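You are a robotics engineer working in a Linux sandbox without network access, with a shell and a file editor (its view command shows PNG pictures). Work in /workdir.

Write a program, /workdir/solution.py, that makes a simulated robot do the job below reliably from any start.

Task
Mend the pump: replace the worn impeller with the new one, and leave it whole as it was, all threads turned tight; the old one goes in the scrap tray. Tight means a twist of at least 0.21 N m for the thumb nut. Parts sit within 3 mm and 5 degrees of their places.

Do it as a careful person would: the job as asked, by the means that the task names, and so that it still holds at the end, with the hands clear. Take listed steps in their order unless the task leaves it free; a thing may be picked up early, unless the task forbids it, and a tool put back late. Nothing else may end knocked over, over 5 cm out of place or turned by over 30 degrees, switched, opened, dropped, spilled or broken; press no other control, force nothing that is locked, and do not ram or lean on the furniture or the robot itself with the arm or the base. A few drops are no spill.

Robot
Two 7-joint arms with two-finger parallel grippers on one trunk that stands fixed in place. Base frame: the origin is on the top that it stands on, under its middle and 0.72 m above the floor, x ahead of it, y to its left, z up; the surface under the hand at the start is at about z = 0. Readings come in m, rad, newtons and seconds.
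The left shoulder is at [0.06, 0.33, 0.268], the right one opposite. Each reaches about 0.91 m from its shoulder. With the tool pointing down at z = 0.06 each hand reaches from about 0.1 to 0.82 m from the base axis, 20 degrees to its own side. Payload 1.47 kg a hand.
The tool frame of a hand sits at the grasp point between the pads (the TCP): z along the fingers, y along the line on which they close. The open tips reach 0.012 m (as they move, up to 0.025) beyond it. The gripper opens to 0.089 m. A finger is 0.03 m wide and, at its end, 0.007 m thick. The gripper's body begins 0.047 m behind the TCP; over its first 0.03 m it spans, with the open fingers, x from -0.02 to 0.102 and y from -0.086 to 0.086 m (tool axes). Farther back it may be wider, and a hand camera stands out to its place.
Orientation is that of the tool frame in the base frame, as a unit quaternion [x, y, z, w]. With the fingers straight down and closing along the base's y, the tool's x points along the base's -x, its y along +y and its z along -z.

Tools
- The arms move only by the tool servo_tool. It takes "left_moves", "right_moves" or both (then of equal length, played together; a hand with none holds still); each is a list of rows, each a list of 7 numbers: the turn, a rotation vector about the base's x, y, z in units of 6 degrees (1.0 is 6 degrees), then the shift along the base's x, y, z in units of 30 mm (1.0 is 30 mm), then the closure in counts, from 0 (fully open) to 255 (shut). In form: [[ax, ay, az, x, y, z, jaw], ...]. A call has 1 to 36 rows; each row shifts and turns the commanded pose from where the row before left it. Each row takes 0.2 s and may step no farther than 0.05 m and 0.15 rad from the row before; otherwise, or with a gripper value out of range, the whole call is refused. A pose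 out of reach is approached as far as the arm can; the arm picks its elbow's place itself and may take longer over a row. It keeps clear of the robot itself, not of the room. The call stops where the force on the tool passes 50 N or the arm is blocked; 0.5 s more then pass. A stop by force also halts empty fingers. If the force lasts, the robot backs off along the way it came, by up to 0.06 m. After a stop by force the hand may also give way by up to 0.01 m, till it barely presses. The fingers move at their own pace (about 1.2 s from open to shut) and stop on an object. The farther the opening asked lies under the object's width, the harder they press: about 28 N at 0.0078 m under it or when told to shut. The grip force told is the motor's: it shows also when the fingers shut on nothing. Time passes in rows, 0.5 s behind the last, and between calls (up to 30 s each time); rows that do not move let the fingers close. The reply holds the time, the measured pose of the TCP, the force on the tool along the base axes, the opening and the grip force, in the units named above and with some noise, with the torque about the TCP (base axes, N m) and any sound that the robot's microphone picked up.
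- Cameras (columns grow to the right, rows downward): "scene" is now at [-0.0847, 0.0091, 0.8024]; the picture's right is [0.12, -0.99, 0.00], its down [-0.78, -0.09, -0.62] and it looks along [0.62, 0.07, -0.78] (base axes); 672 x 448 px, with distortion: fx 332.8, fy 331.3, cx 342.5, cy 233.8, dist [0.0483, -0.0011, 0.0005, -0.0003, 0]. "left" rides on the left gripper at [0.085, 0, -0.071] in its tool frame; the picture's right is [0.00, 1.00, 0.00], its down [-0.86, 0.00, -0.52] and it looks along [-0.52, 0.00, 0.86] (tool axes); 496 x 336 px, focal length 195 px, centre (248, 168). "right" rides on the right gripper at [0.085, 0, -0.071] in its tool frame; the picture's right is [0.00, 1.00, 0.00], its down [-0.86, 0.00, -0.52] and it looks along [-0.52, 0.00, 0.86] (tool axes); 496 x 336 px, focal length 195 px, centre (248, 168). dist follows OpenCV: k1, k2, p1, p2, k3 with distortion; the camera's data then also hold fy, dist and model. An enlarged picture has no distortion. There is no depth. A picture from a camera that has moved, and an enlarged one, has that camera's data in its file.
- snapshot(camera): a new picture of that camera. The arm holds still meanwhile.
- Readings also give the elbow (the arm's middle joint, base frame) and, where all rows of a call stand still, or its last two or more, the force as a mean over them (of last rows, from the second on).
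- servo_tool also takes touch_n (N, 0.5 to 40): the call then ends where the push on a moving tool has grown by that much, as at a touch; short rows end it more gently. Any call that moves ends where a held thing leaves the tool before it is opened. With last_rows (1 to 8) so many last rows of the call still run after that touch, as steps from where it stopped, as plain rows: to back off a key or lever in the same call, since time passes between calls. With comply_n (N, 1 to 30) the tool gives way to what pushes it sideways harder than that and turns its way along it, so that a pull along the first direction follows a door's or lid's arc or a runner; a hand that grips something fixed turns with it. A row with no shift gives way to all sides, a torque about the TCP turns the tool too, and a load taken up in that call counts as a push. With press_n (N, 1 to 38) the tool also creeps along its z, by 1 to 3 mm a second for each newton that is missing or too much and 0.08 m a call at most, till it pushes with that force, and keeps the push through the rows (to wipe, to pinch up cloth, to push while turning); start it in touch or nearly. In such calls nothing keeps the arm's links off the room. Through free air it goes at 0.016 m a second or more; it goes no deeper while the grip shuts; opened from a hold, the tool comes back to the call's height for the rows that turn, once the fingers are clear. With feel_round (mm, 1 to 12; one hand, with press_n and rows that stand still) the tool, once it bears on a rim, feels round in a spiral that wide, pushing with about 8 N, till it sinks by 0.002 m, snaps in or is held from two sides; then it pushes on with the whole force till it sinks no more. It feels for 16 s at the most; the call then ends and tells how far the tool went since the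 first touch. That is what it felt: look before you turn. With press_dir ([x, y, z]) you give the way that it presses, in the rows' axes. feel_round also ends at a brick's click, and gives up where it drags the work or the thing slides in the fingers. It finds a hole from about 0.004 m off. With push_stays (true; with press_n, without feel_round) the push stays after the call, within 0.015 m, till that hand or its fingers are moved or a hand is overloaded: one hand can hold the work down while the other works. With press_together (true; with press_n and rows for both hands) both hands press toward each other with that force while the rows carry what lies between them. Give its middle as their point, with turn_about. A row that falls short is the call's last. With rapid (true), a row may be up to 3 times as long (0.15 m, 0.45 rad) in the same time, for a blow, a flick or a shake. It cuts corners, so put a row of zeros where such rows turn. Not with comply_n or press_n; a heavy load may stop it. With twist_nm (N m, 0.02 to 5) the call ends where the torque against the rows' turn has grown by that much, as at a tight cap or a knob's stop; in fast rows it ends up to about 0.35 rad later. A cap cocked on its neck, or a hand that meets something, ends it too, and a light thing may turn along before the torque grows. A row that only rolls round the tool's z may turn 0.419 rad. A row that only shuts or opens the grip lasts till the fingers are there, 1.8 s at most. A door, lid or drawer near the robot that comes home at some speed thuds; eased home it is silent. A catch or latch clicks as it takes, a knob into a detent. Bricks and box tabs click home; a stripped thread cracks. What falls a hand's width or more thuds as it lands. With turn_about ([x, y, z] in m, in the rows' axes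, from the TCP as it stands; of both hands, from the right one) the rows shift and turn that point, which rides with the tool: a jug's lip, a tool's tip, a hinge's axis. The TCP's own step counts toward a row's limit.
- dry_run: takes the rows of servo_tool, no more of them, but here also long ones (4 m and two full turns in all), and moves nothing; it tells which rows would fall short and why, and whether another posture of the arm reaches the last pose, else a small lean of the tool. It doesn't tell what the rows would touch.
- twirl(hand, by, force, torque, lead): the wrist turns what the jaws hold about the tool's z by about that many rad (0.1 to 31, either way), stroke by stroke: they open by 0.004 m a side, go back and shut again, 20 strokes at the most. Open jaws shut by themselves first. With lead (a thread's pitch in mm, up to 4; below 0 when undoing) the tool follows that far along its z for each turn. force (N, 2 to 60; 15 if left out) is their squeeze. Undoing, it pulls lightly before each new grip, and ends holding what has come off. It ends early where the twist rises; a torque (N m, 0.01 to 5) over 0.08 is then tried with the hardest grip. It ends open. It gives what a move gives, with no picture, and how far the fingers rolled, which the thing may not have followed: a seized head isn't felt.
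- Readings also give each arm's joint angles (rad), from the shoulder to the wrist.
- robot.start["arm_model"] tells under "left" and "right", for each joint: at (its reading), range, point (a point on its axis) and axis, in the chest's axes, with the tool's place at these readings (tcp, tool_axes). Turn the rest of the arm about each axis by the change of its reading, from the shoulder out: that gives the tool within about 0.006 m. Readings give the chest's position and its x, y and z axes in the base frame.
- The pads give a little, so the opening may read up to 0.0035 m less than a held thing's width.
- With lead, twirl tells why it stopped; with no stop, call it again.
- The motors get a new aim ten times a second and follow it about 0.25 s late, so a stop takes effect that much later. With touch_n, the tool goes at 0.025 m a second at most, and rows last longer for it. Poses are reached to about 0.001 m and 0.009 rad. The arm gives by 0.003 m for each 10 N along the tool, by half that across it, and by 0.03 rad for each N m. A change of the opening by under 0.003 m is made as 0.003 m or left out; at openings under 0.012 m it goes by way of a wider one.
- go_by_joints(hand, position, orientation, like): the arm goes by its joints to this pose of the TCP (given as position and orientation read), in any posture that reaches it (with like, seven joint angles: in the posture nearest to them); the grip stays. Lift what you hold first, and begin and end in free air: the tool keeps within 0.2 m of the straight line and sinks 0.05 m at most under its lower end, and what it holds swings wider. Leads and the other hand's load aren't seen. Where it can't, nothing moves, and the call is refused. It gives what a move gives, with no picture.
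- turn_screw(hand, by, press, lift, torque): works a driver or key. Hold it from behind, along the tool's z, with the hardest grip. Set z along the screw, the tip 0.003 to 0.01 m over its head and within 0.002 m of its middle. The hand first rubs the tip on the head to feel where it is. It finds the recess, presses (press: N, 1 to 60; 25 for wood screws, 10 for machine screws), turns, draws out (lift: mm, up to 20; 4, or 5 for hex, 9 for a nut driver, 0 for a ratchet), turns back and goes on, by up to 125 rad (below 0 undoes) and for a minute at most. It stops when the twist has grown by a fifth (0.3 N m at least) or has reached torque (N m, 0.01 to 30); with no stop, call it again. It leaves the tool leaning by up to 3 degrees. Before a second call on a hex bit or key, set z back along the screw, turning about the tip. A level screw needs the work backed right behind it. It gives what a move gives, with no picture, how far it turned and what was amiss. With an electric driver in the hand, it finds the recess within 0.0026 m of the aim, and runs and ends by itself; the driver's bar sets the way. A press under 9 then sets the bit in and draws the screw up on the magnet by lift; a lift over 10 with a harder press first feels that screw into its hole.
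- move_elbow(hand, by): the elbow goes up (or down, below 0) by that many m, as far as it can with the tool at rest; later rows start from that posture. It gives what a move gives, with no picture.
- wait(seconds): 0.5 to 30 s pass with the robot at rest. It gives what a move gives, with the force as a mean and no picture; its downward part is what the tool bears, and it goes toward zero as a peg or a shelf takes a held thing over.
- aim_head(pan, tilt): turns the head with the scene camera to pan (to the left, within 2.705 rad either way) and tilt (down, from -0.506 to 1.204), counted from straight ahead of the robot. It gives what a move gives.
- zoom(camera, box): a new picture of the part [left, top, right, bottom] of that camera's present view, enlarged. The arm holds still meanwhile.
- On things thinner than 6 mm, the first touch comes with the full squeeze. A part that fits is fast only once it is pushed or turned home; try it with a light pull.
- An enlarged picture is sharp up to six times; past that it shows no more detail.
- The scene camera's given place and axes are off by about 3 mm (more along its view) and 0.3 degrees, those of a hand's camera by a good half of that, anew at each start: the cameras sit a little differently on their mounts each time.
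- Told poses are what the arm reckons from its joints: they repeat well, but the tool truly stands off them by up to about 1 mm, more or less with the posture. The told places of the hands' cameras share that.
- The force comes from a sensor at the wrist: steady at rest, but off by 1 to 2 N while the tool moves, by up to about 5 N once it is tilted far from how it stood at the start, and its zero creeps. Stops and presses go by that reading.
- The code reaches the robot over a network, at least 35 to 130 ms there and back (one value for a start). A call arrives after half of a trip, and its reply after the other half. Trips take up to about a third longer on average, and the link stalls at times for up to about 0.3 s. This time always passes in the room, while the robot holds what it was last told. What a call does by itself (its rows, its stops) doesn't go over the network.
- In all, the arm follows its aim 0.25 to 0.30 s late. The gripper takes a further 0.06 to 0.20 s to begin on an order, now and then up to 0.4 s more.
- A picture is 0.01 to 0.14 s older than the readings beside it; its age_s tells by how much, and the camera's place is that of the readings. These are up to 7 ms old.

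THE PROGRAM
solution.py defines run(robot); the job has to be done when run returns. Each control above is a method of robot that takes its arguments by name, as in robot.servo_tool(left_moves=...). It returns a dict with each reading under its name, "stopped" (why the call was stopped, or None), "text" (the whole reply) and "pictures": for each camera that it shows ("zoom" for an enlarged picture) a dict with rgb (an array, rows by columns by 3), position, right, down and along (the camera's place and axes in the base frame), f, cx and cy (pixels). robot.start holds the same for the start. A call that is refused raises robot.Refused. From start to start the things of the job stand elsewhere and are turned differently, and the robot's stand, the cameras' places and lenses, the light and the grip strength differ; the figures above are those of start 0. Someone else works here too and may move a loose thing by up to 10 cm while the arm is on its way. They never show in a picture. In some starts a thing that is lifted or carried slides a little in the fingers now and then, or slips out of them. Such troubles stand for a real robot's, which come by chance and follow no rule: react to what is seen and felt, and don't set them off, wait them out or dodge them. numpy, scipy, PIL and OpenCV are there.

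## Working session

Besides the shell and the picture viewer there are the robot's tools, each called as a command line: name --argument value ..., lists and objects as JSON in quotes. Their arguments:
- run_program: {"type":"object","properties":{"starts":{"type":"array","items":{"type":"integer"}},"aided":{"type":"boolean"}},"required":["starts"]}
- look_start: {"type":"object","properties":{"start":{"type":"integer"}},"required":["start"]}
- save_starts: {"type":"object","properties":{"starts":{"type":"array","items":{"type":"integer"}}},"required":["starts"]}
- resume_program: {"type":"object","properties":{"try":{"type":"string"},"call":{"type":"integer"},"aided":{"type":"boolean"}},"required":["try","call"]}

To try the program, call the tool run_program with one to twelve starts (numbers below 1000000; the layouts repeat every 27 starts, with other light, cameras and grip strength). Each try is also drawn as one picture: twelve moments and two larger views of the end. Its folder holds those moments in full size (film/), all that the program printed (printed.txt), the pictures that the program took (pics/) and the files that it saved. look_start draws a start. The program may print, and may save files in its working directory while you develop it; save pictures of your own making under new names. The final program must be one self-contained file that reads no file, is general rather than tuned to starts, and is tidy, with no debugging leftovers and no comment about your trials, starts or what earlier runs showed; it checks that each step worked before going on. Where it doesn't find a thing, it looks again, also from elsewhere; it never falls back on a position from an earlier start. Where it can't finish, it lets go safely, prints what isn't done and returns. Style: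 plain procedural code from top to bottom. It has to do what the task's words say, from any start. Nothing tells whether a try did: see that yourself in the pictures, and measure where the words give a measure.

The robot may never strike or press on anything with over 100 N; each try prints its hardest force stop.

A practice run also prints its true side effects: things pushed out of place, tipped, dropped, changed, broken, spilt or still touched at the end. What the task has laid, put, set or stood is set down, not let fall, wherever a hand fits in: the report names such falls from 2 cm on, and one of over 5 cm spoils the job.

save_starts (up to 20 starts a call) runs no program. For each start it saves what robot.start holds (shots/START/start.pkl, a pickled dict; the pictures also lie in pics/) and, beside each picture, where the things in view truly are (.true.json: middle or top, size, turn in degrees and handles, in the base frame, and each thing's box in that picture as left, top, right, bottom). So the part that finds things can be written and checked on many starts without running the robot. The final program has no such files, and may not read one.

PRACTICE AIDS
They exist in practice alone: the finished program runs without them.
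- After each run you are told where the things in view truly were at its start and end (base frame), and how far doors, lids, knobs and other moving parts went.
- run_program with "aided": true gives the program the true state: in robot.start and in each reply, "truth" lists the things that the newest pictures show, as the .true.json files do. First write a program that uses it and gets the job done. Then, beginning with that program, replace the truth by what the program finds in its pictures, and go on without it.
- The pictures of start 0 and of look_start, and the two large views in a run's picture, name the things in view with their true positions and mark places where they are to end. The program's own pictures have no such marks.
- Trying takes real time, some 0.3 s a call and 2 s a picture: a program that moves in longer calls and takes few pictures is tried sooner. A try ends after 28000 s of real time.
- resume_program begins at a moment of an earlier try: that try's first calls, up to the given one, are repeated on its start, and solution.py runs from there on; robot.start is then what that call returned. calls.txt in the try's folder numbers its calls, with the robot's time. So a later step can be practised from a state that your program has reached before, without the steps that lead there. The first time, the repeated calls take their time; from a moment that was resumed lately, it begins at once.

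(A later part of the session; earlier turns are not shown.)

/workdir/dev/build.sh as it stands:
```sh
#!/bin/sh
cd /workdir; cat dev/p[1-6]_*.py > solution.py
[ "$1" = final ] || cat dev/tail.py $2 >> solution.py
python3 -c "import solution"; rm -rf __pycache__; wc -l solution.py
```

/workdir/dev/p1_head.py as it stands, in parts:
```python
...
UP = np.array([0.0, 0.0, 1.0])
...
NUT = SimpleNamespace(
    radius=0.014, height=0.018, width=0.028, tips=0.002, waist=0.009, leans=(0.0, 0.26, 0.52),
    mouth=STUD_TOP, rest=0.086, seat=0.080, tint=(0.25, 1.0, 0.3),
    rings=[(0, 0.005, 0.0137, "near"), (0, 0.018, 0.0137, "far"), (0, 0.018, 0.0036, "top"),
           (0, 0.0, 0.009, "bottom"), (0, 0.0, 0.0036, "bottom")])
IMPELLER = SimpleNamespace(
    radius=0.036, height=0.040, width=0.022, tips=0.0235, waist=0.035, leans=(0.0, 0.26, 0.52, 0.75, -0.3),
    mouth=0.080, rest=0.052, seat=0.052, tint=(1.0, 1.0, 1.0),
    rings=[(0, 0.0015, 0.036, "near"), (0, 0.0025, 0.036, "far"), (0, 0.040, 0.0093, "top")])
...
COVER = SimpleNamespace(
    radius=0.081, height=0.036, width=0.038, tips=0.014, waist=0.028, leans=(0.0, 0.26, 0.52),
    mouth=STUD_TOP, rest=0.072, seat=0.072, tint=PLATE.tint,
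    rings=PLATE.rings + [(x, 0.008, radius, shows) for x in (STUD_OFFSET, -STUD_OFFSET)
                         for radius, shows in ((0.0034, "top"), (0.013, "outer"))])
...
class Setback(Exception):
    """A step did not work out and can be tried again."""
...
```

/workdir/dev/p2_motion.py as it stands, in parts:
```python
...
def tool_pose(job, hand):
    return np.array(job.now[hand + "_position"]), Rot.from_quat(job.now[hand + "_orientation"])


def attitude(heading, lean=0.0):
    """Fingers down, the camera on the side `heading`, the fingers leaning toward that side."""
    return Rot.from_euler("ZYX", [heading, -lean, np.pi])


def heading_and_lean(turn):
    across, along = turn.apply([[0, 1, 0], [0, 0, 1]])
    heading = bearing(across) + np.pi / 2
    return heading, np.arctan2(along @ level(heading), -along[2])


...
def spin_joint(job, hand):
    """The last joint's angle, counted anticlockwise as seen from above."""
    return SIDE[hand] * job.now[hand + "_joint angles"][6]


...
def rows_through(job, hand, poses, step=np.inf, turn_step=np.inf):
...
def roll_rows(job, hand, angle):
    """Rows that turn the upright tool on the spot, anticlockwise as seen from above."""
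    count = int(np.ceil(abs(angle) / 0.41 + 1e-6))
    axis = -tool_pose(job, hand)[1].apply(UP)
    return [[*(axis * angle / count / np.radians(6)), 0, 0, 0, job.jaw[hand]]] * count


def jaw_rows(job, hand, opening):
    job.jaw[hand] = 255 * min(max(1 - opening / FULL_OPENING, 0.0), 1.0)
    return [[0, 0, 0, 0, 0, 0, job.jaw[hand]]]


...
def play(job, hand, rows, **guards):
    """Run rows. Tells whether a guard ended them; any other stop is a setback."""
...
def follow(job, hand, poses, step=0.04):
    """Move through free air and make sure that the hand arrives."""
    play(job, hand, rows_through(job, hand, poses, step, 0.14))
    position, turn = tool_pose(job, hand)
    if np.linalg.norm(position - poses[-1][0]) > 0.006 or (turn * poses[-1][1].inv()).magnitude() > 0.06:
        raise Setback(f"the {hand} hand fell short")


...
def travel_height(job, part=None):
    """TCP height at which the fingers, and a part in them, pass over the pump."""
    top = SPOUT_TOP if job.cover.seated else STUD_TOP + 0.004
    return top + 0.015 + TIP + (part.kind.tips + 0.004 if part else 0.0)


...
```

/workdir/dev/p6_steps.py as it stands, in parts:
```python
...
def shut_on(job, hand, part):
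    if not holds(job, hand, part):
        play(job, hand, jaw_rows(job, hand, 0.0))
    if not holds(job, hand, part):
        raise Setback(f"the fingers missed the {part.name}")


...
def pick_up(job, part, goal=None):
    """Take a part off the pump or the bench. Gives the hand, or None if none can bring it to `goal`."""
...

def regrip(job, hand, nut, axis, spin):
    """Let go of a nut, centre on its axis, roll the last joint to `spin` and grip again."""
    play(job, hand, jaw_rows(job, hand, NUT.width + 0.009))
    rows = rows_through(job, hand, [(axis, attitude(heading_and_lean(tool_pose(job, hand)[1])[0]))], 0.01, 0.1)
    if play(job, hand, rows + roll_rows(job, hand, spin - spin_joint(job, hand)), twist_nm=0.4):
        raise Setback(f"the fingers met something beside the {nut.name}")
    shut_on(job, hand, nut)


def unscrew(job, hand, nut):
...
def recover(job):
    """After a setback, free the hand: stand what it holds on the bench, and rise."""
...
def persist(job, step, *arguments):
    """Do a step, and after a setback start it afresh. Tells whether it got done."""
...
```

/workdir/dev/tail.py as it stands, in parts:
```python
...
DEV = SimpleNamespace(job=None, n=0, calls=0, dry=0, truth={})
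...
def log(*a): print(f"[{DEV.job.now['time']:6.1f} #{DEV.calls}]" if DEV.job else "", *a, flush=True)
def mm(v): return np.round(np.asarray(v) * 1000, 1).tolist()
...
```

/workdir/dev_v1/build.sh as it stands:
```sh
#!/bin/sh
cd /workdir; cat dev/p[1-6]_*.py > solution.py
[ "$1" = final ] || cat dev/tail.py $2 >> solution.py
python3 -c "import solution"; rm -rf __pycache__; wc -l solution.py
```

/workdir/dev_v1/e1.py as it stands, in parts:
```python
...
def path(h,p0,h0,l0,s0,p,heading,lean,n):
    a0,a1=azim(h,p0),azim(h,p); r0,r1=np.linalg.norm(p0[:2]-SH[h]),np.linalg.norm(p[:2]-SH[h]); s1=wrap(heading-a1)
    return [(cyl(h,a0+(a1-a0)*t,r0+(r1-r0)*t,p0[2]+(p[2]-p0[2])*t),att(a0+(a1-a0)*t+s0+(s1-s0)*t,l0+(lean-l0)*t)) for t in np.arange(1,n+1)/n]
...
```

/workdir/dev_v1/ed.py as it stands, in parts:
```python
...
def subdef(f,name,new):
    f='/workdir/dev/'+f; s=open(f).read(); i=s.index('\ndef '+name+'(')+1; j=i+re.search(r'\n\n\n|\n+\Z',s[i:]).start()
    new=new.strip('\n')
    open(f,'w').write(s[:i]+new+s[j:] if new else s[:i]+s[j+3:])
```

View /workdir/runs/018_start7/film.png

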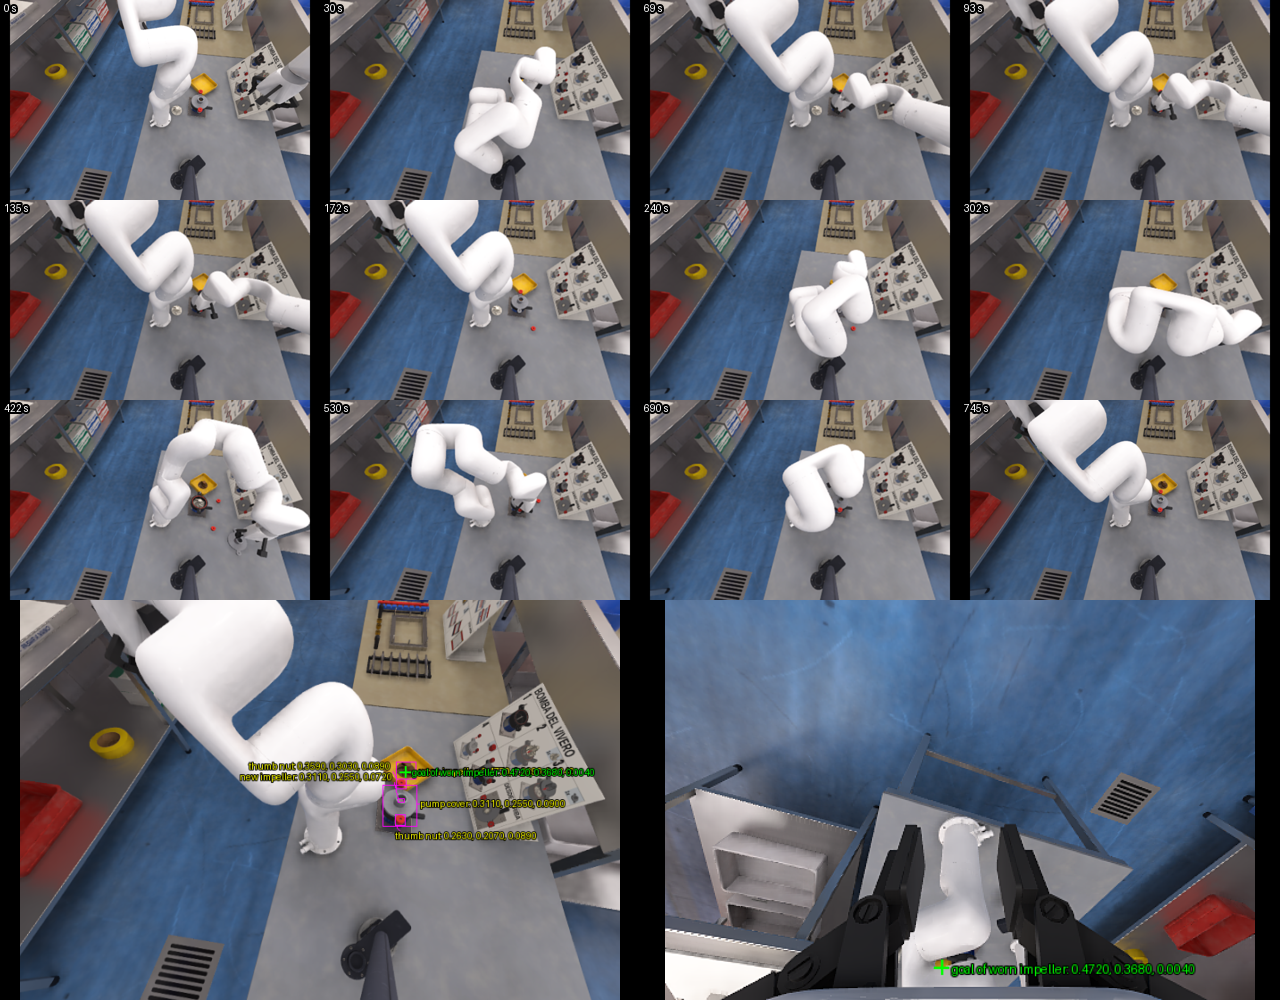

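```bash
cd /workdir; ls runs/018_start7 | grep -v "^v0" | head -30; sed -n 368,412p runs/018_start7/calls.txt | cut -c1-250
```

```text
calls.txt
film
film.png
job_0.pkl
job_145.pkl
job_161.pkl
job_181.pkl
job_252.pkl
job_272.pkl
job_35.pkl
job_353.pkl
job_413.pkl
job_6.pkl
job_89.pkl
log.txt
pics
printed.txt
solution.py
368 628.5 s zoom
369 629.4 s servo_tool
370 631.5 s servo_tool
371 633.3 s servo_tool
372 633.4 s dry_run
373 633.5 s dry_run
374 634.7 s servo_tool
375 637.6 s servo_tool
376 639.1 s servo_tool
377 643.1 s servo_tool
378 644.8 s servo_tool
379 648.4 s servo_tool
380 649.6 s servo_tool
381 653.3 s servo_tool
382 654.7 s servo_tool
383 658.4 s servo_tool
384 659.8 s servo_tool
385 663.5 s servo_tool
386 664.9 s servo_tool
387 668.6 s servo_tool
388 670.0 s servo_tool
389 673.6 s servo_tool
390 675.1 s servo_tool
391 678.8 s servo_tool
392 680.3 s servo_tool
393 685.1 s servo_tool
394 686.8 s servo_tool
395 690.4 s servo_tool
396 691.6 s servo_tool
397 696.1 s servo_tool
398 697.7 s servo_tool
399 701.7 s servo_tool
400 703.2 s servo_tool
401 707.2 s servo_tool
402 708.6 s servo_tool
403 712.7 s servo_tool
404 713.9 s servo_tool
405 716.6 s servo_tool
406 717.8 s servo_tool
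407 718.8 s servo_tool
408 720.1 s servo_tool
409 734.0 s twirl
410 734.9 s servo_tool
411 736.1 s servo_tool
412 737.5 s servo_tool
```

```bash
cd /workdir; cat runs/018_start12/log.txt | grep -v "dry:" | grep -v "touch_n': 8" | cut -c1-200; grep -c "note" runs/018_start0/log.txt; grep "note" runs/018_start0/log.txt | cut -c1-200
```

```text
[   0.0 #0] == survey dry runs 0
[  21.2 #7]   snapshot scene v001
[  21.2 #7]   spot_tray (np.float64(1.07), [680.0, -60.0, 0.0])
[  21.2 #7]   spot_part ('new impeller', 1.07, [642.9, 177.0, 0.0])
[  21.2 #7] == measure_pump dry runs 2
[  41.1 #21]   look pump v002 at [449.9, 59.7, 72.0] moved [1.0, 1.7] share 0.74 
[  41.1 #21]   look pump v003 at [448.8, 61.1, 72.0] moved [-0.1, 3.1] share 0.66 
[  41.1 #21]   look pump v004 at [449.1, 59.6, 72.0] moved [0.2, 1.6] share 0.77 
[  41.1 #21]   calibrated [0.8, 0.4, -2.2, -0.4, -0.2, -0.3] at [449.4, 60.0, 72.0] yaw 179.91 share 0.92
[  67.9 #37]   look pump v005 at [450.4, 59.0, 72.0] moved [1.0, -0.9] share 0.71 
[  67.9 #37]   look pump v006 at [449.7, 60.7, 72.0] moved [0.3, 0.8] share 0.67 
[  67.9 #37]   look pump v007 at [449.2, 60.4, 72.0] moved [-0.2, 0.4] share 0.60 
[  67.9 #37]   calibrated [0.7, -0.4, 2.7, -1.5, 0.5, 0.2] at [449.9, 60.0, 72.0] yaw 179.97 share 0.93
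[  67.9 #37] == set_aside thumb nut dry runs 9
[  67.9 #38]   choose_grasp ('thumb nut', ('left', [-1.05, -0.0]))
[  73.8 #40]   look thumb nut v008 at [381.8, 60.1, 80.0] moved [-0.1, 0.1] share 1.00 err [-0.2, 0.1, 0.0] true tilt 0 yaw 180.0
[ 174.7 #87]    stop {'touch_n': 4}  [293.7, 94.7, 26.9] [0.5, 0.4, 0.1] 0.02 0.028 
[ 179.0 #89]   let_go ('thumb nut', [294.4, 94.9, -0.4])
[ 179.0 #89] == set_aside thumb nut dry runs 13
[ 179.0 #90]   choose_grasp ('thumb nut', ('left', [-0.79, -0.0]))
[ 183.6 #92]   look thumb nut v009 at [517.8, 59.7, 80.0] moved [-0.1, -0.3] share 1.00 err [-0.2, -0.3, 0.0] true tilt 0 yaw 180.0
[ 283.6 #141]    stop {'touch_n': 4}  [596.3, 95.9, 26.7] [0.8, 0.1, 0.0] 0.01 0.0272 
[ 287.1 #143]   let_go ('thumb nut', [595.3, 95.0, -0.2])
[ 287.1 #143] == set_aside pump cover dry runs 17
[ 287.1 #144]   choose_grasp ('pump cover', ('left', [-0.0, -0.0]))
[ 289.9 #146]   look pump cover v010 at [449.8, 59.8, 72.0] moved [-0.1, -0.1] share 0.91 err [-0.2, -0.2, 0.0] true tilt 0 yaw 180.0
[ 312.9 #159]    stop {'touch_n': 4}  [280.3, -100.5, 38.2] [0.1, 0.7, 0.2] 0.01 0.038 
[ 316.4 #161]   let_go ('pump cover', [280.2, -100.5, -0.2])
[ 316.4 #161] == scrap worn impeller dry runs 19
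[ 316.4 #163]   choose_grasp ('worn impeller', ('left', [-0.79, 0.52]))
[ 319.5 #165]   look worn impeller v011 at [450.2, 59.4, 52.0] moved [0.3, -0.6] share 0.97 err [0.2, -0.6, 0.0] true tilt 0 yaw 180.0
[ 330.3 #171]    stop {'touch_n': 36} stopped in row 8 (left hand): the held thing left the tool; the commanded pose is now the measured one [441.0, 68.8, 130.6] [0.0, 0.1, 0.0] 0.01 0.0 
Setback: the worn impeller slipped out of the fingers
[ 330.3 #171]    true new impeller [0.648, 0.181, 0.02] tilt 0 [0.0, 0.04]
[ 330.3 #171]    true pump cover [0.281, -0.1, 0.018] tilt 0 [0.0, 0.036]
[ 330.3 #171]    true thumb nut [0.595, 0.096, 0.009] tilt 0 [0.0, 0.018]
[ 330.3 #171]    true thumb nut [0.295, 0.096, 0.009] tilt 0 [0.0, 0.018]
[ 330.3 #171]    true worn impeller [0.45, 0.06, 0.079] tilt 3 [0.056, 0.101]
[ 338.0 #176]   snapshot left v012
[ 338.0 #176]   spot_part ('worn impeller', 0.16, [504.0, 107.8, 0.0])
[ 347.0 #182]   lying worn impeller ['v013', 'v014'] cpu 14 ([449.9, 60.2, 59.2], 'tilt 3 share 0.89', 'err [0.6, -0.5, 0.1] true tilt 3 yaw -179.0')
[ 347.0 #183]   choose_righting ('left', 'heading', np.float64(5.5), 'leans', np.float64(0.0), np.float64(0.0), 'end', 0.0)
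[ 365.6 #185]   look worn impeller v015 at [449.8, 60.0, 59.1] moved [-1.3, 1.1] share 0.68 err [-0.2, -0.0, 0.1] true tilt 3 yaw -179.0
[ 388.9 #196]    stop {'touch_n': 4}  [386.2, 230.1, 52.7] [0.4, 0.5, -0.1] 0.02 0.022 
[ 392.5 #198]   let_go ('worn impeller', [386.2, 230.1, 1.7])
[ 396.9 #201]   snapshot left v016
[ 396.9 #201]   spot_part ('worn impeller', 1.15, [389.2, 227.1, 0.0])
[ 396.9 #203]   choose_grasp ('worn impeller', ('left', [1.05, 0.52]))
[ 403.3 #205]   look worn impeller v017 at [388.2, 228.9, 0.0] moved [-1.0, 1.8] share 0.94 err [1.2, -0.1, 0.0] true tilt 0 yaw -179.0
[ 416.2 #213]    stop {} stopped in row 10 (left hand): the held thing left the tool; the commanded pose is now the measured one [448.6, 167.2, 166.3] [0.1, 1.1, 0.0] -0.04 0.0 heard: thud
Setback: the worn impeller slipped out of the fingers
[ 416.2 #213]    true new impeller [0.648, 0.181, 0.02] tilt 0 [0.0, 0.04]
[ 416.2 #213]    true pump cover [0.281, -0.1, 0.018] tilt 0 [0.0, 0.036]
[ 416.2 #213]    true thumb nut [0.595, 0.096, 0.009] tilt 0 [0.0, 0.018]
[ 416.2 #213]    true thumb nut [0.295, 0.096, 0.009] tilt 0 [0.0, 0.018]
[ 416.2 #213]    true worn impeller [0.426, 0.201, 0.02] tilt 0 [0.0, 0.04]
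[ 424.9 #218]   snapshot left v018
[ 424.9 #218]   spot_part ('worn impeller', 1.15, [427.6, 200.2, 0.0])
[ 424.9 #220]   choose_grasp ('worn impeller', ('left', [-1.31, 0.52]))
[ 428.2 #222]   look worn impeller v019 at [426.3, 201.3, 0.0] moved [-1.3, 1.1] share 0.93 err [0.3, 0.3, 0.0] true tilt 0 yaw 176.0
[ 445.8 #233]   snapshot left v020
[ 445.8 #233]   spot_tray (np.float64(0.66), [675.0, -60.0, 0.0])
[ 452.8 #235]    stop {'touch_n': 4}  [669.4, -49.2, 57.2] [-0.1, 0.2, 0.3] 0.0 0.022 
[ 456.3 #237]   let_go ('worn impeller', [675.7, -60.1, 4.4])
[ 457.7 #239]   look worn impeller v021 at [674.6, -60.1, 4.0] moved [-1.0, -0.0] share 0.92 err [-0.4, -0.1, 0.0] true tilt 0 yaw -169.0
[ 457.7 #240]   snapshot left v022
[ 457.7 #240]   spot_tray (np.float64(1.01), [675.0, -60.0, 0.0])
[ 457.7 #240] == refit new impeller dry runs 34
[ 457.7 #242]   choose_grasp ('new impeller', ('left', [-0.52, -0.0]))
[ 460.9 #244]   look new impeller v023 at [647.7, 180.9, 0.0] moved [4.8, 3.8] share 0.92 err [-0.3, -0.1, 0.0] true tilt 0 yaw -134.0
[ 476.7 #254]   held new impeller v024 slid [0.8, 0.2, -0.0] [-0. -0.] share 0.88 err [0.0, -0.6, 0.2] true tilt 0 yaw -133.0
[ 484.3 #258]    stop {'touch_n': 4}  [449.7, 60.0, 100.9] [-0.4, 0.5, 0.3] 0.02 0.0215 
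[ 484.3 #258]   push_on ('new impeller', 'off seat', [0.6, -0.3, -0.1], [-0.4, 0.5, 0.3])
[ 488.0 #260]   let_go ('new impeller', [450.5, 59.7, 51.9])
[ 491.2 #263]   seated? v025 [449.8, 60.2, 52.9] share 0.95
[ 491.2 #263] == refit pump cover dry runs 37
[ 491.2 #265]   choose_grasp ('pump cover', ('left', [-0.0, -0.0]))
[ 494.0 #267]   look pump cover v026 at [279.8, -99.7, 0.0] moved [-0.5, 0.8] share 0.99 err [-1.2, 0.3, 0.0] true tilt 0 yaw 180.0
[ 510.4 #278]   held pump cover v027 slid [-0.7, -0.9, -0.0] [-0.  0.] share 0.85 err [0.3, 0.7, 0.3] true tilt 0 yaw 180.0
[ 516.9 #282]    stop {'touch_n': 4}  [449.3, 60.3, 113.3] [0.2, -0.9, -1.0] 0.01 0.038 
[ 518.4 #283]    stop {'touch_n': 6}  [449.9, 60.2, 111.4] [-0.3, -0.3, 0.5] 0.02 0.038 
[ 518.4 #283]   push_on ('pump cover', 'off seat', [0.3, 0.1, -0.1], [-0.3, -0.3, 0.5])
[ 521.7 #285]   let_go ('pump cover', [450.2, 60.1, 71.9])
[ 524.4 #288]   seated? v028 [449.9, 60.7, 72.0] share 0.93
[ 524.4 #288] == refit thumb nut dry runs 40
[ 524.4 #290]   choose_grasp ('thumb nut', ('left', [3.4, 0.0]))
[ 530.9 #292]   look thumb nut v029 at [294.3, 96.0, 0.0] moved [-0.1, 1.1] share 1.00 err [-0.7, -0.0, 0.0] true tilt 0 yaw 19.0
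[ 547.5 #305]   held thumb nut v030 slid [0.3, -1.5, -0.0] [0. 0.] share 1.00 err [-0.1, 0.2, -0.5] true tilt 0 yaw 19.0
[ 552.8 #309]    stop {'touch_n': 4}  [381.7, 59.0, 113.1] [-1.1, 0.0, 0.5] -0.01 0.0275 
[ 552.8 #309]   push_on ('thumb nut', 'off seat', [-0.1, -0.9, 6.1], [-1.1, 0.0, 0.5])
[ 624.2 #339]    stop {'twist_nm': 0.15}  [382.1, 60.1, 106.7] [-0.6, 1.9, 0.6] 0.0 0.0267 
[ 641.4 #343] twirl 0.32 fingers rolled: 0.279 | strokes: 2 | stopped: the twist at the wrist rose to the torque asked for
[ 645.2 #347]   seated? v031 [381.8, 60.1, 79.9] share 1.00
[ 645.2 #347] == refit thumb nut dry runs 45
[ 645.2 #349]   choose_grasp ('thumb nut', ('left', [0.0, 0.0]))
[ 648.9 #351]   look thumb nut v032 at [594.9, 95.7, 0.0] moved [-0.5, 0.7] share 1.00 err [-0.1, -0.3, 0.0] true tilt 0 yaw -154.0
[ 663.6 #362]   held thumb nut v033 slid [-0.1, 0.3, -0.0] [0. 0.] share 0.97 err [-0.6, 0.1, -0.2] true tilt 1 yaw -154.0
[ 668.8 #366]    stop {'touch_n': 4}  [517.5, 59.4, 113.5] [-0.7, 0.2, 1.0] 0.01 0.0275 
[ 668.8 #366]   push_on ('thumb nut', 'off seat', [-0.2, -0.8, 5.9], [-0.7, 0.2, 1.0])
[ 740.3 #396]    stop {'twist_nm': 0.15}  [518.4, 60.6, 106.5] [-2.4, 2.5, 0.9] -0.22 0.0272 
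[ 758.0 #400] twirl 0.32 fingers rolled: 0.367 | strokes: 2 | stopped: the twist at the wrist rose to the torque asked for
[ 761.6 #404]   seated? v034 [517.8, 59.9, 80.0] share 1.00
[ 761.6 #404] == withdraw dry runs 50
[ 761.6 #404]    true new impeller [0.45, 0.06, 0.072] tilt 0 [0.052, 0.092]
[ 761.6 #404]    true pump cover [0.45, 0.061, 0.09] tilt 0 [0.072, 0.108]
[ 761.6 #404]    true thumb nut [0.518, 0.06, 0.089] tilt 0 [0.08, 0.098]
[ 761.6 #404]    true thumb nut [0.382, 0.06, 0.089] tilt 0 [0.08, 0.098]
[ 761.6 #404]    true worn impeller [0.675, -0.06, 0.024] tilt 0 [0.004, 0.044]
The pump is mended.
1
[ 487.8 #275]    note {} None [382.0, 59.6, 107.5] [7.4, 4.0, 0.5] 0.02 0.0275 
```

```bash
cd /workdir; head -50 dev/e3.py; cat dev/ed.py; grep -n "cwd\|getcwd" -r dev/*.py | head
```

```text
def set_aside(job, part):
    part = job.new; job.mount = {h: np.zeros(6) for h in SIDE}
    hand = pick_up(job, part)
    def rel(tag):
        x = true_of(part, tool_pose(job, hand)[0]); p, R = tool_pose(job, hand)
        log("REL", tag, "tcp", mm(p), "part in tool", x and mm(R.inv().apply(np.array(x["centre"]) - p)), x and (x["tilt"], round((x["yaw"] - np.degrees(heading_and_lean(R)[0])) % 360), x["foot_top_z"]), job.now[hand + "_gripper_width"], job.now[hand+"_grip_force"])
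    rel("lifted")
    try:
        s = present_stance(job, hand); s[2] = 0.17
        follow(job, hand, [pose_of(hand, s)]); rel("up")
        for k in range(12):
            t = s.copy(); t[1] = (0.33, 0.55)[k % 2]; t[0] += 0.15 * (k % 3 - 1); t[3] = (0, 0.6)[k // 2 % 2]
            travel(job, hand, pose_of(hand, t)); rel(k)
        put_on_bench(job, hand, part)
    except Setback as e:
        log("REL setback", e); call(job, "wait", seconds=1); rel("after")
    raise GiveUp("experiment over")
def withdraw(job): pass
import re
def sub(f,a,b):
    f='/workdir/dev/'+f; s=open(f).read(); assert s.count(a)==1,(f,a,s.count(a)); open(f,'w').write(s.replace(a,b))
def subdef(f,name,new):
    f='/workdir/dev/'+f; s=open(f).read(); i=s.index('\ndef '+name+'(')+1; j=i+re.search(r'\n\n\n|\n+\Z',s[i:]).start()
    new=new.strip('\n')
    open(f,'w').write(s[:i]+new+s[j:] if new else s[:i]+s[j+3:])
```

```bash
cd /workdir; cat > dev/mkres.py <<'EOF'
"""usage: mkres.py runs/NNN_startS CALL body.py  -> dev/res.py (override of run; body defines experiment(job))"""
import sys, base64, zlib
run, n, body = sys.argv[1:4]
blob = base64.b64encode(zlib.compress(open(f"/workdir/{run}/job_{n}.pkl", "rb").read())).decode()
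open("/workdir/dev/res.py", "w").write(f'''
import base64, zlib
def run(robot):
    job = SimpleNamespace(**pickle.loads(zlib.decompress(base64.b64decode("{blob}"))))
    job.robot, job.now = robot, dict(robot.start)
    for p in job.parts: p.kind = NUT if "nut" in p.name else COVER if "cover" in p.name else IMPELLER
    DEV.job, DEV.calls = job, {n}
    experiment(job)
''' + open(body).read())
EOF
cat > dev/e4.py <<'EOF'

def experiment(job):
    global call
    inner = call
    def call(job, control, **k):
        r = inner(job, control, **k)
        if control == "servo_tool":
            rows = np.array(k["left_moves"]); p, R = tool_pose(job, "left")
            log("      rows", len(rows), "shift", mm(rows[:, 3:6].sum(0) * 0.03), "->", mm(p), "z", mm(R.apply(UP))[:2], r["left_contact_force"], r["left_moment"], r["left_gripper_width"], r["left_joint angles"], str(r["stopped"])[-60:])
        return r
    persist(job, refit, job.nuts[1])
EOF
python3 dev/mkres.py runs/018_start7 353 dev/e4.py; dev/build.sh x dev/res.py
```

```text
1563 solution.py
```

resume_program --try "018_start7" --call 353 --aided true

```text
start 7: the program ran to its end; ended at 741 s after 61 calls; force stops 0; side effects: none; picture: runs/019_start7/film.png
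truly, at the start (base frame, m): new impeller middle [0.18, 0.316, 0.02], turned -55.0 degrees; pump cover middle [0.311, 0.255, 0.09], turned -135.0 degrees; thumb nut middle [0.359, 0.303, 0.089], turned -135.0 degrees; thumb nut middle [0.263, 0.207, 0.089], turned -135.0 degrees; worn impeller middle [0.311, 0.255, 0.072], turned -135.0 degrees; scrap top [0.472, 0.368, 0.004], turned 89.0 degrees; leaflet middle [0.673, 0.137, 0.133], turned -129.0 degrees; scrap tray middle [0.472, 0.368, 0.018], turned 89.0 degrees
truly, at the end (base frame, m): new impeller middle [0.311, 0.255, 0.072], turned -9.0 degrees; pump cover middle [0.311, 0.255, 0.09], turned -135.0 degrees; thumb nut middle [0.359, 0.303, 0.089], turned 71.0 degrees; thumb nut middle [0.263, 0.207, 0.089], turned -79.0 degrees; worn impeller middle [0.477, 0.369, 0.024], turned -135.0 degrees; scrap top [0.472, 0.368, 0.004], turned 89.0 degrees; scrap tray middle [0.472, 0.368, 0.018], turned 89.0 degrees; leaflet middle [0.673, 0.137, 0.133], turned -129.0 degrees
```

```bash
cd /workdir; grep -v "dry:" runs/019_start7/log.txt | grep -v " note " | cut -c1-250 | tail -62
```

```text
[ 610.8 #353] == refit thumb nut dry runs 0
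[ 610.8 #355]   choose_grasp ('thumb nut', ('left', [-1.05, -0.0]))
[ 613.2 #356]       rows 8 shift [198.3, -6.5, -80.4] -> [460.6, 199.8, 96.1] z [2.5, -3.7] [0.8, 0.0, -0.4] [-0.01, 0.12, 0.01] 0.0889 [-0.288, 0.061, 0.6, 2.403, -0.049, 0.684, -0.698] None
[ 613.2 #357]   look thumb nut v001 at [458.9, 200.9, 0.0] moved [-1.4, 0.6] share 1.00 err [-1.1, -0.1, 0.0] true tilt 0 yaw 95.0
[ 615.0 #358]       rows 1 shift [0.0, 0.0, 0.0] -> [460.6, 200.0, 96.5] z [4.2, -4.7] [1.0, -0.1, -0.6] [0.01, 0.15, 0.01] 0.0403 [-0.288, 0.058, 0.6, 2.405, -0.047, 0.682, -0.698] None
[ 615.9 #359]       rows 1 shift [-1.7, 0.9, -14.5] -> [458.5, 201.0, 81.9] z [-1.7, 1.0] [0.7, -0.4, -0.8] [0.06, 0.09, 0.02] 0.0403 [-0.283, 0.096, 0.592, 2.416, -0.089, 0.651, -0.668] None
[ 619.3 #360]       rows 14 shift [0.4, -0.1, -54.9] -> [459.2, 201.0, 27.8] z [-1.7, 1.0] [0.6, -0.3, -1.1] [0.05, 0.09, 0.01] 0.0403 [-0.271, 0.267, 0.555, 2.428, -0.291, 0.506, -0.522] None
[ 620.1 #361]       rows 1 shift [-0.3, -0.1, -0.8] -> [458.4, 200.7, 26.8] z [-1.7, 1.0] [0.7, -0.2, -0.6] [0.03, 0.1, 0.01] 0.0403 [-0.267, 0.271, 0.553, 2.428, -0.293, 0.503, -0.517] None
[ 621.0 #362]       rows 1 shift [0.5, 0.2, 0.2] -> [458.8, 201.4, 26.3] z [8.2, 2.2] [0.8, -0.1, -0.7] [0.02, 0.12, 0.01] 0.0403 [-0.265, 0.265, 0.548, 2.436, -0.307, 0.489, -0.515] None
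[ 621.8 #363]       rows 1 shift [0.1, -0.5, 0.7] -> [459.5, 200.8, 28.0] z [-1.7, 1.0] [0.7, 0.1, -0.5] [-0.01, 0.09, 0.01] 0.0403 [-0.269, 0.269, 0.553, 2.424, -0.291, 0.508, -0.52] None
[ 623.0 #364]       rows 1 shift [0.0, 0.0, 0.0] -> [459.5, 200.8, 27.9] z [-1.7, 1.0] [0.5, -0.3, -0.6] [0.03, 0.07, 0.01] 0.0276 [-0.269, 0.269, 0.553, 2.424, -0.291, 0.508, -0.52] None
[ 624.5 #365]       rows 4 shift [0.0, 0.0, 16.0] -> [459.6, 200.8, 43.6] z [-1.7, 1.0] [0.8, -0.1, -0.7] [0.02, 0.11, 0.0] 0.0276 [-0.29, 0.22, 0.585, 2.426, -0.232, 0.546, -0.564] None
[ 628.2 #367]       rows 15 shift [-101.3, 101.7, 94.3] -> [357.4, 302.0, 137.4] z [-1.7, 1.0] [0.8, -0.4, -0.3] [0.06, 0.11, 0.01] 0.0276 [-0.316, -0.504, 0.422, 2.754, 0.26, 0.874, -1.157] None
[ 628.2 #368]   held thumb nut v002 slid [-0.3, -0.7, -0.0] [0. 0.] share 0.99 err [-1.6, 0.2, -0.5] true tilt 0 yaw 95.0
[ 629.2 #369]       rows 1 shift [1.1, 0.2, -8.5] -> [358.4, 302.9, 129.3] z [-1.7, 1.0] [1.0, -0.3, -0.5] [0.05, 0.14, 0.01] 0.0276 [-0.318, -0.48, 0.426, 2.763, 0.26, 0.841, -1.157] None
[ 630.0 #370]       rows 1 shift [0.1, -0.7, -0.4] -> [358.7, 301.2, 129.4] z [-1.7, 1.0] [1.0, -0.1, -0.6] [0.02, 0.14, 0.01] 0.0276 [-0.316, -0.48, 0.429, 2.763, 0.26, 0.84, -1.154] None
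[ 630.9 #371]       rows 1 shift [-0.2, 1.0, -0.5] -> [358.4, 302.8, 128.3] z [-1.7, 1.0] [0.8, 0.0, -0.8] [0.01, 0.12, 0.01] 0.0276 [-0.318, -0.478, 0.426, 2.765, 0.26, 0.836, -1.157] None
[ 633.4 #372]    stop {'touch_n': 4}  [358.8, 303.2, 113.8] [1.4, 0.1, -0.1] 0.0 0.0276 
[ 633.4 #372]       rows 10 shift [0.0, 0.0, -19.0] -> [358.8, 303.2, 113.8] z [-1.7, 1.0] [1.4, 0.1, -0.1] [0.03, 0.13, 0.0] 0.0276 [-0.319, -0.435, 0.436, 2.784, 0.257, 0.775, -1.152] ose now lies on the row's line, as far along as the tool got
[ 633.4 #372]   push_on ('thumb nut', 'off seat', [0.3, 1.0, 5.9], [1.4, 0.1, -0.1])
[ 634.8 #375]       rows 1 shift [0.0, 0.0, 0.0] -> [358.6, 302.3, 113.7] z [-1.7, 1.0] [0.8, -0.2, -0.6] [0.03, 0.11, 0.01] 0.0364 [-0.318, -0.436, 0.438, 2.786, 0.258, 0.777, -1.15] None
[ 637.6 #376]       rows 11 shift [-0.5, 0.5, -6.2] -> [358.2, 303.6, 108.0] z [-5.8, 2.5] [1.3, -0.2, -0.8] [0.03, 0.16, 0.01] 0.0364 [-1.012, -0.826, 1.14, 2.73, 0.871, 1.052, 2.381] None
[ 638.8 #377]       rows 1 shift [0.0, 0.0, 0.0] -> [357.8, 302.6, 107.5] z [-6.0, 0.6] [0.2, -2.7, -0.4] [0.01, 0.15, 0.0] 0.0268 [-1.009, -0.822, 1.138, 2.731, 0.873, 1.051, 2.379] None
[ 642.5 #378]       rows 15 shift [0.0, 0.0, -1.0] -> [357.8, 301.9, 106.5] z [-5.5, -3.1] [-2.2, -4.6, 0.8] [-0.29, -0.02, 0.03] 0.0268 [-0.026, -0.384, 0.127, 2.801, 0.079, 0.728, -2.719] None
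[ 644.1 #379]       rows 1 shift [0.0, 0.0, 0.0] -> [357.8, 301.9, 106.4] z [-5.1, -5.1] [1.0, -0.1, -0.5] [0.03, 0.14, 0.0] 0.0369 [-0.024, -0.384, 0.124, 2.801, 0.08, 0.728, -2.724] None
[ 648.3 #380]       rows 15 shift [0.3, 0.9, 1.1] -> [357.8, 304.0, 107.9] z [6.5, 3.0] [0.9, -0.1, -0.6] [0.02, 0.14, 0.01] 0.0369 [-0.967, -0.787, 1.105, 2.747, 0.841, 1.007, 2.279] None
[ 649.7 #381]       rows 1 shift [0.0, 0.0, 0.0] -> [357.8, 302.9, 108.4] z [4.3, 1.4] [-1.0, -2.1, 0.7] [-0.01, 0.17, 0.02] 0.0276 [-0.967, -0.785, 1.103, 2.744, 0.84, 1.011, 2.279] None
[ 653.4 #382]       rows 15 shift [0.0, 0.0, -1.0] -> [358.0, 302.3, 107.3] z [6.5, -3.2] [-0.8, -7.2, 1.2] [0.0, 0.13, 0.02] 0.0276 [0.024, -0.393, 0.072, 2.808, 0.047, 0.719, -2.829] None
[ 654.8 #383]       rows 1 shift [0.0, 0.0, 0.0] -> [357.9, 302.2, 107.2] z [6.5, -3.2] [1.0, 0.0, -0.6] [0.0, 0.13, 0.01] 0.0364 [0.026, -0.391, 0.072, 2.808, 0.045, 0.719, -2.833] None
[ 658.4 #384]       rows 15 shift [0.2, 0.6, 0.3] -> [358.2, 304.5, 107.1] z [5.9, 11.2] [0.7, 0.3, -0.8] [-0.04, 0.12, 0.01] 0.0364 [-0.96, -0.773, 1.103, 2.747, 0.827, 0.99, 2.278] None
[ 659.9 #385]       rows 1 shift [0.0, 0.0, 0.0] -> [357.8, 302.7, 107.4] z [1.3, 7.9] [-1.7, -4.6, 0.7] [-0.09, 0.14, -0.01] 0.0276 [-0.956, -0.771, 1.101, 2.745, 0.826, 0.995, 2.276] None
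[ 663.9 #386]       rows 15 shift [0.0, 0.0, -1.0] -> [357.9, 301.9, 106.5] z [6.0, 0.7] [-2.4, -9.1, 1.4] [-0.41, 0.14, 0.01] 0.0276 [0.026, -0.389, 0.073, 2.81, 0.04, 0.716, -2.834] None
[ 665.4 #387]       rows 1 shift [0.0, 0.0, 0.0] -> [357.8, 301.9, 106.4] z [6.2, -1.3] [1.0, 0.4, -0.7] [-0.05, 0.15, 0.01] 0.0364 [0.028, -0.389, 0.072, 2.81, 0.04, 0.716, -2.84] None
[ 669.0 #388]       rows 15 shift [0.3, 0.9, 1.1] -> [358.4, 305.5, 107.3] z [4.7, 15.4] [0.8, -0.2, -0.6] [0.03, 0.12, 0.01] 0.0364 [-0.958, -0.768, 1.1, 2.747, 0.819, 0.984, 2.269] None
[ 670.4 #389]       rows 1 shift [0.0, 0.0, 0.0] -> [357.7, 303.0, 107.6] z [1.4, 7.9] [-2.5, -7.2, 1.4] [-0.07, 0.19, -0.03] 0.0276 [-0.953, -0.766, 1.098, 2.745, 0.819, 0.991, 2.269] None
[ 674.5 #390]       rows 15 shift [0.0, 0.0, -1.0] -> [357.9, 302.1, 106.5] z [1.0, 8.2] [-3.7, -12.6, 0.8] [-0.37, 0.1, 0.02] 0.0276 [0.023, -0.386, 0.08, 2.805, 0.035, 0.721, -2.834] None
[ 675.9 #391]       rows 1 shift [0.0, 0.0, 0.0] -> [358.0, 302.1, 106.5] z [1.3, 6.2] [1.0, -0.2, -0.4] [0.04, 0.14, 0.02] 0.0364 [0.026, -0.386, 0.077, 2.805, 0.035, 0.721, -2.834] None
[ 679.6 #392]       rows 15 shift [0.1, 0.7, 1.0] -> [358.9, 306.1, 107.8] z [3.4, 7.5] [0.8, -0.1, -0.7] [0.02, 0.12, 0.0] 0.0364 [-0.962, -0.759, 1.096, 2.744, 0.813, 0.986, 2.253] None
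[ 681.0 #393]       rows 1 shift [0.0, 0.0, 0.0] -> [357.8, 303.0, 108.0] z [-1.6, 2.3] [-3.4, -9.8, 2.2] [-0.15, 0.21, -0.03] 0.0276 [-0.953, -0.757, 1.091, 2.744, 0.813, 0.993, 2.25] None
[ 685.5 #394]       rows 15 shift [0.0, 0.0, -1.0] -> [358.6, 302.2, 107.1] z [-0.6, 6.0] [-2.3, -14.4, 2.3] [-0.19, 0.36, 0.02] 0.0273 [0.024, -0.382, 0.077, 2.801, 0.035, 0.724, -2.857] None
[ 686.9 #395]       rows 1 shift [0.0, 0.0, 0.0] -> [358.6, 302.1, 107.1] z [-0.6, 6.0] [1.0, -0.1, -1.1] [0.02, 0.14, 0.01] 0.0372 [0.026, -0.382, 0.077, 2.8, 0.033, 0.726, -2.854] None
[ 690.5 #396]       rows 15 shift [-0.5, 0.7, 0.4] -> [358.5, 306.7, 106.9] z [-3.6, 2.7] [1.0, -0.3, -0.6] [0.06, 0.15, 0.01] 0.0372 [-0.97, -0.756, 1.1, 2.742, 0.815, 0.99, 2.25] None
[ 692.0 #397]       rows 1 shift [0.0, 0.0, 0.0] -> [357.3, 303.3, 107.3] z [-8.6, -2.5] [-4.8, -10.5, 1.7] [-0.13, 0.24, -0.01] 0.0281 [-0.963, -0.754, 1.096, 2.74, 0.813, 0.998, 2.244] None
[ 696.0 #398]       rows 15 shift [0.0, 0.0, -1.0] -> [360.4, 302.8, 106.0] z [-4.4, 3.5] [6.6, -13.7, -0.9] [-0.17, 0.14, 0.03] 0.0273 [-0.002, -0.372, 0.101, 2.794, 0.052, 0.723, -2.861] None
[ 697.7 #399]       rows 1 shift [0.0, 0.0, 0.0] -> [360.4, 302.6, 105.9] z [-4.4, 3.5] [1.3, 0.0, -0.5] [0.0, 0.19, 0.01] 0.0372 [0.0, -0.372, 0.099, 2.794, 0.051, 0.723, -2.859] None
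[ 701.7 #400]       rows 15 shift [-2.3, 0.2, 1.6] -> [355.9, 307.4, 107.6] z [-1.6, 2.3] [1.2, -0.1, -0.8] [0.02, 0.17, 0.0] 0.0372 [-0.988, -0.801, 1.11, 2.747, 0.85, 1.025, 2.224] None
[ 702.9 #401]       rows 1 shift [0.0, 0.0, 0.0] -> [355.2, 304.2, 107.9] z [-4.6, -3.2] [-3.7, -9.7, 1.9] [-0.06, 0.19, -0.03] 0.0276 [-0.981, -0.799, 1.107, 2.745, 0.85, 1.031, 2.224] None
[ 707.8 #402]       rows 15 shift [0.0, 0.0, -1.0] -> [357.7, 302.2, 106.9] z [-7.7, -2.9] [3.8, -18.4, -0.6] [-0.19, 0.38, 0.0] 0.0273 [-0.005, -0.382, 0.103, 2.798, 0.065, 0.733, -2.878] None
[ 709.2 #403]       rows 1 shift [0.0, 0.0, 0.0] -> [357.7, 302.1, 106.9] z [-7.7, -2.9] [1.7, -0.2, -0.5] [0.04, 0.23, 0.0] 0.0372 [-0.002, -0.382, 0.101, 2.798, 0.063, 0.733, -2.878] None
[ 713.1 #404]       rows 15 shift [0.4, 0.7, 0.6] -> [356.7, 307.8, 106.9] z [7.9, -1.3] [1.3, -0.5, -0.7] [0.07, 0.19, 0.01] 0.0372 [-0.977, -0.794, 1.103, 2.752, 0.852, 1.009, 2.25] None
[ 714.3 #405]       rows 1 shift [0.0, 0.0, 0.0] -> [355.4, 304.1, 107.4] z [0.7, -8.2] [-4.1, -9.3, 2.3] [-0.01, 0.21, -0.05] 0.0281 [-0.97, -0.794, 1.101, 2.751, 0.852, 1.021, 2.25] None
[ 717.9 #406]    stop {'twist_nm': 0.15}  [363.1, 301.6, 106.9] [0.8, -1.1, -0.3] -0.08 0.0281 
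[ 717.9 #406]       rows 15 shift [0.0, 0.0, -1.0] -> [363.1, 301.6, 106.9] z [15.8, -19.9] [0.8, -1.1, -0.3] [0.12, 0.08, -0.08] 0.0281 [-0.452, -0.436, 0.576, 2.789, 0.375, 0.744, -0.426] the amount asked; the commanded pose is now the measured one
[ 719.1 #407]       rows 1 shift [0.0, 0.0, 0.0] -> [363.1, 301.6, 106.8] z [15.8, -19.9] [1.1, -0.2, -0.9] [0.02, 0.15, 0.01] 0.0369 [-0.452, -0.436, 0.576, 2.789, 0.375, 0.744, -0.426] None
[ 720.4 #408]       rows 3 shift [-5.0, 1.2, 0.2] -> [358.5, 303.3, 107.0] z [-5.4, -6.6] [1.4, -0.1, -0.9] [0.02, 0.2, 0.0] 0.0369 [-0.524, -0.463, 0.653, 2.784, 0.407, 0.782, -0.019] None
[ 721.6 #409]       rows 1 shift [0.0, 0.0, 0.0] -> [358.4, 302.1, 107.7] z [-7.0, -10.7] [0.9, -2.7, 0.6] [-0.01, 0.12, 0.03] 0.0281 [-0.522, -0.463, 0.651, 2.782, 0.407, 0.787, -0.023] None
[ 736.2 #410] twirl 0.32 fingers rolled: 0.611 | strokes: 2 | stopped: the twist at the wrist rose to the torque asked for
[ 737.6 #411]       rows 1 shift [0.0, 0.0, 0.0] -> [358.4, 303.2, 106.6] z [-8.2, 0.5] [1.4, -0.3, -0.6] [0.05, 0.2, 0.01] 0.0393 [-0.358, -0.419, 0.482, 2.789, 0.278, 0.754, -0.724] None
[ 738.8 #412]       rows 3 shift [-0.3, -0.4, 70.4] -> [357.7, 303.1, 177.6] z [0.6, 1.9] [1.2, -0.2, -0.7] [0.03, 0.17, 0.01] 0.0393 [-0.337, -0.59, 0.407, 2.683, 0.258, 1.023, -0.726] None
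[ 740.4 #413]       rows 1 shift [0.0, 0.0, 0.0] -> [357.7, 303.1, 177.5] z [-1.3, 2.5] [1.2, 0.1, -0.7] [-0.01, 0.18, 0.01] 0.0889 [-0.337, -0.588, 0.408, 2.683, 0.258, 1.025, -0.726] None
[ 740.4 #414]   seated? v003 [358.1, 302.9, 80.0] share 1.00
```

```bash
cd /workdir; cat > /tmp/ed1.py <<'EOF'
import sys; sys.path.insert(0,'/workdir/dev')
from ed import *
subdef('p6_steps.py','regrip','''
def regrip(job, hand, nut, axis, spin):
    """Let go of a nut, roll the last joint to `spin`, centre on the nut's axis and grip again."""
    play(job, hand, jaw_rows(job, hand, NUT.width + 0.009))
    if play(job, hand, roll_rows(job, hand, spin - spin_joint(job, hand)), twist_nm=0.4):
        raise Setback(f"the fingers met something beside the {nut.name}")
    follow(job, hand, [(axis, attitude(heading_and_lean(tool_pose(job, hand)[1])[0]))], 0.01)
    shut_on(job, hand, nut)
''')
EOF
python3 /tmp/ed1.py
cat > dev/e5.py <<'EOF'

def truth_line(job, part):
    for x in job.now.get("truth") or []:
        if x["name"] == part.name: log("   TRUE", x["name"], x["centre"], "tilt", x["tilt"], x["foot_top_z"])
def drop(job, part, rng):
    hand = pick_up(job, part)
    p, R = tool_pose(job, hand)
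    h = travel_height(job, part)
    follow(job, hand, [(np.array([p[0], p[1], h]), R)], 0.02)
    goal = part.seat + [*rng.normal(0, 0.03, 2), 0]; goal[2] = h
    rows = rows_through(job, hand, [(goal, R)], 0.02, 0.14)
    k = rng.integers(1, len(rows) + 1); job.held = None
    rows = [list(r) for r in rows[:k + 1]]
    rows[-1][6] = jaw_rows(job, hand, part.kind.width + 0.01)[0][6]
    play(job, hand, rows)
    part.at, part.lost, part.seated = tool_pose(job, hand)[0] * [1, 1, 0], True, False
    call(job, "wait", seconds=1); call(job, "snapshot", camera=hand)
    log("DROPPED at", mm(tool_pose(job, hand)[0])); truth_line(job, part)
    recover(job)
def experiment(job):
    rng = np.random.default_rng(SEED); part = PART(job)
    for k in range(COUNT):
        if not persist(job, lambda job, part: drop(job, part, rng), part): break
        ok = persist(job, retrieve, part)
        log("RETRIEVED", ok, mm(part.at), part.seated); truth_line(job, part)
        if not ok: break
        part.seated = False
EOF
ls runs/018_start0/job_*; (cat dev/e5.py; echo "SEED=1; COUNT=8; PART=lambda job: job.nuts[0]") > /tmp/e.py; grep "==" runs/018_start0/log.txt
```

```text
runs/018_start0/job_0.pkl
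runs/018_start0/job_143.pkl
runs/018_start0/job_159.pkl
runs/018_start0/job_183.pkl
runs/018_start0/job_205.pkl
runs/018_start0/job_228.pkl
runs/018_start0/job_284.pkl
runs/018_start0/job_338.pkl
runs/018_start0/job_37.pkl
runs/018_start0/job_7.pkl
runs/018_start0/job_92.pkl
[   0.0 #0] == survey dry runs 0
[  21.2 #7] == measure_pump dry runs 2
[  66.0 #37] == set_aside thumb nut dry runs 9
[ 175.9 #92] == set_aside thumb nut dry runs 13
[ 277.2 #143] == set_aside pump cover dry runs 17
[ 303.1 #159] == scrap worn impeller dry runs 19
[ 335.4 #183] == refit new impeller dry runs 22
[ 366.8 #205] == refit pump cover dry runs 25
[ 396.9 #228] == refit thumb nut dry runs 28
[ 510.2 #284] == refit thumb nut dry runs 33
[ 632.9 #338] == withdraw dry runs 38
```

```bash
cd /workdir; cat > dev/e5run.py <<'EOF'

_persist2 = persist
def persist(job, step, *a):
    global SEED
    if a and step.__name__ in ("set_aside", "scrap", "refit") and a[0] is STOP(job) and not getattr(DEV, "began", 0):
        DEV.began = 1
        SEED = int(abs(job.pump.at[0]) * 1e7) % 10000
        experiment(job); return False
    return _persist2(job, step, *a)
EOF
(cat dev/e5.py dev/e5run.py; echo "COUNT=5; PART=lambda job: job.nuts[0]; STOP=lambda job: job.nuts[1]") > /tmp/e.py; dev/build.sh x /tmp/e.py
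```

```text
1581 solution.py
```

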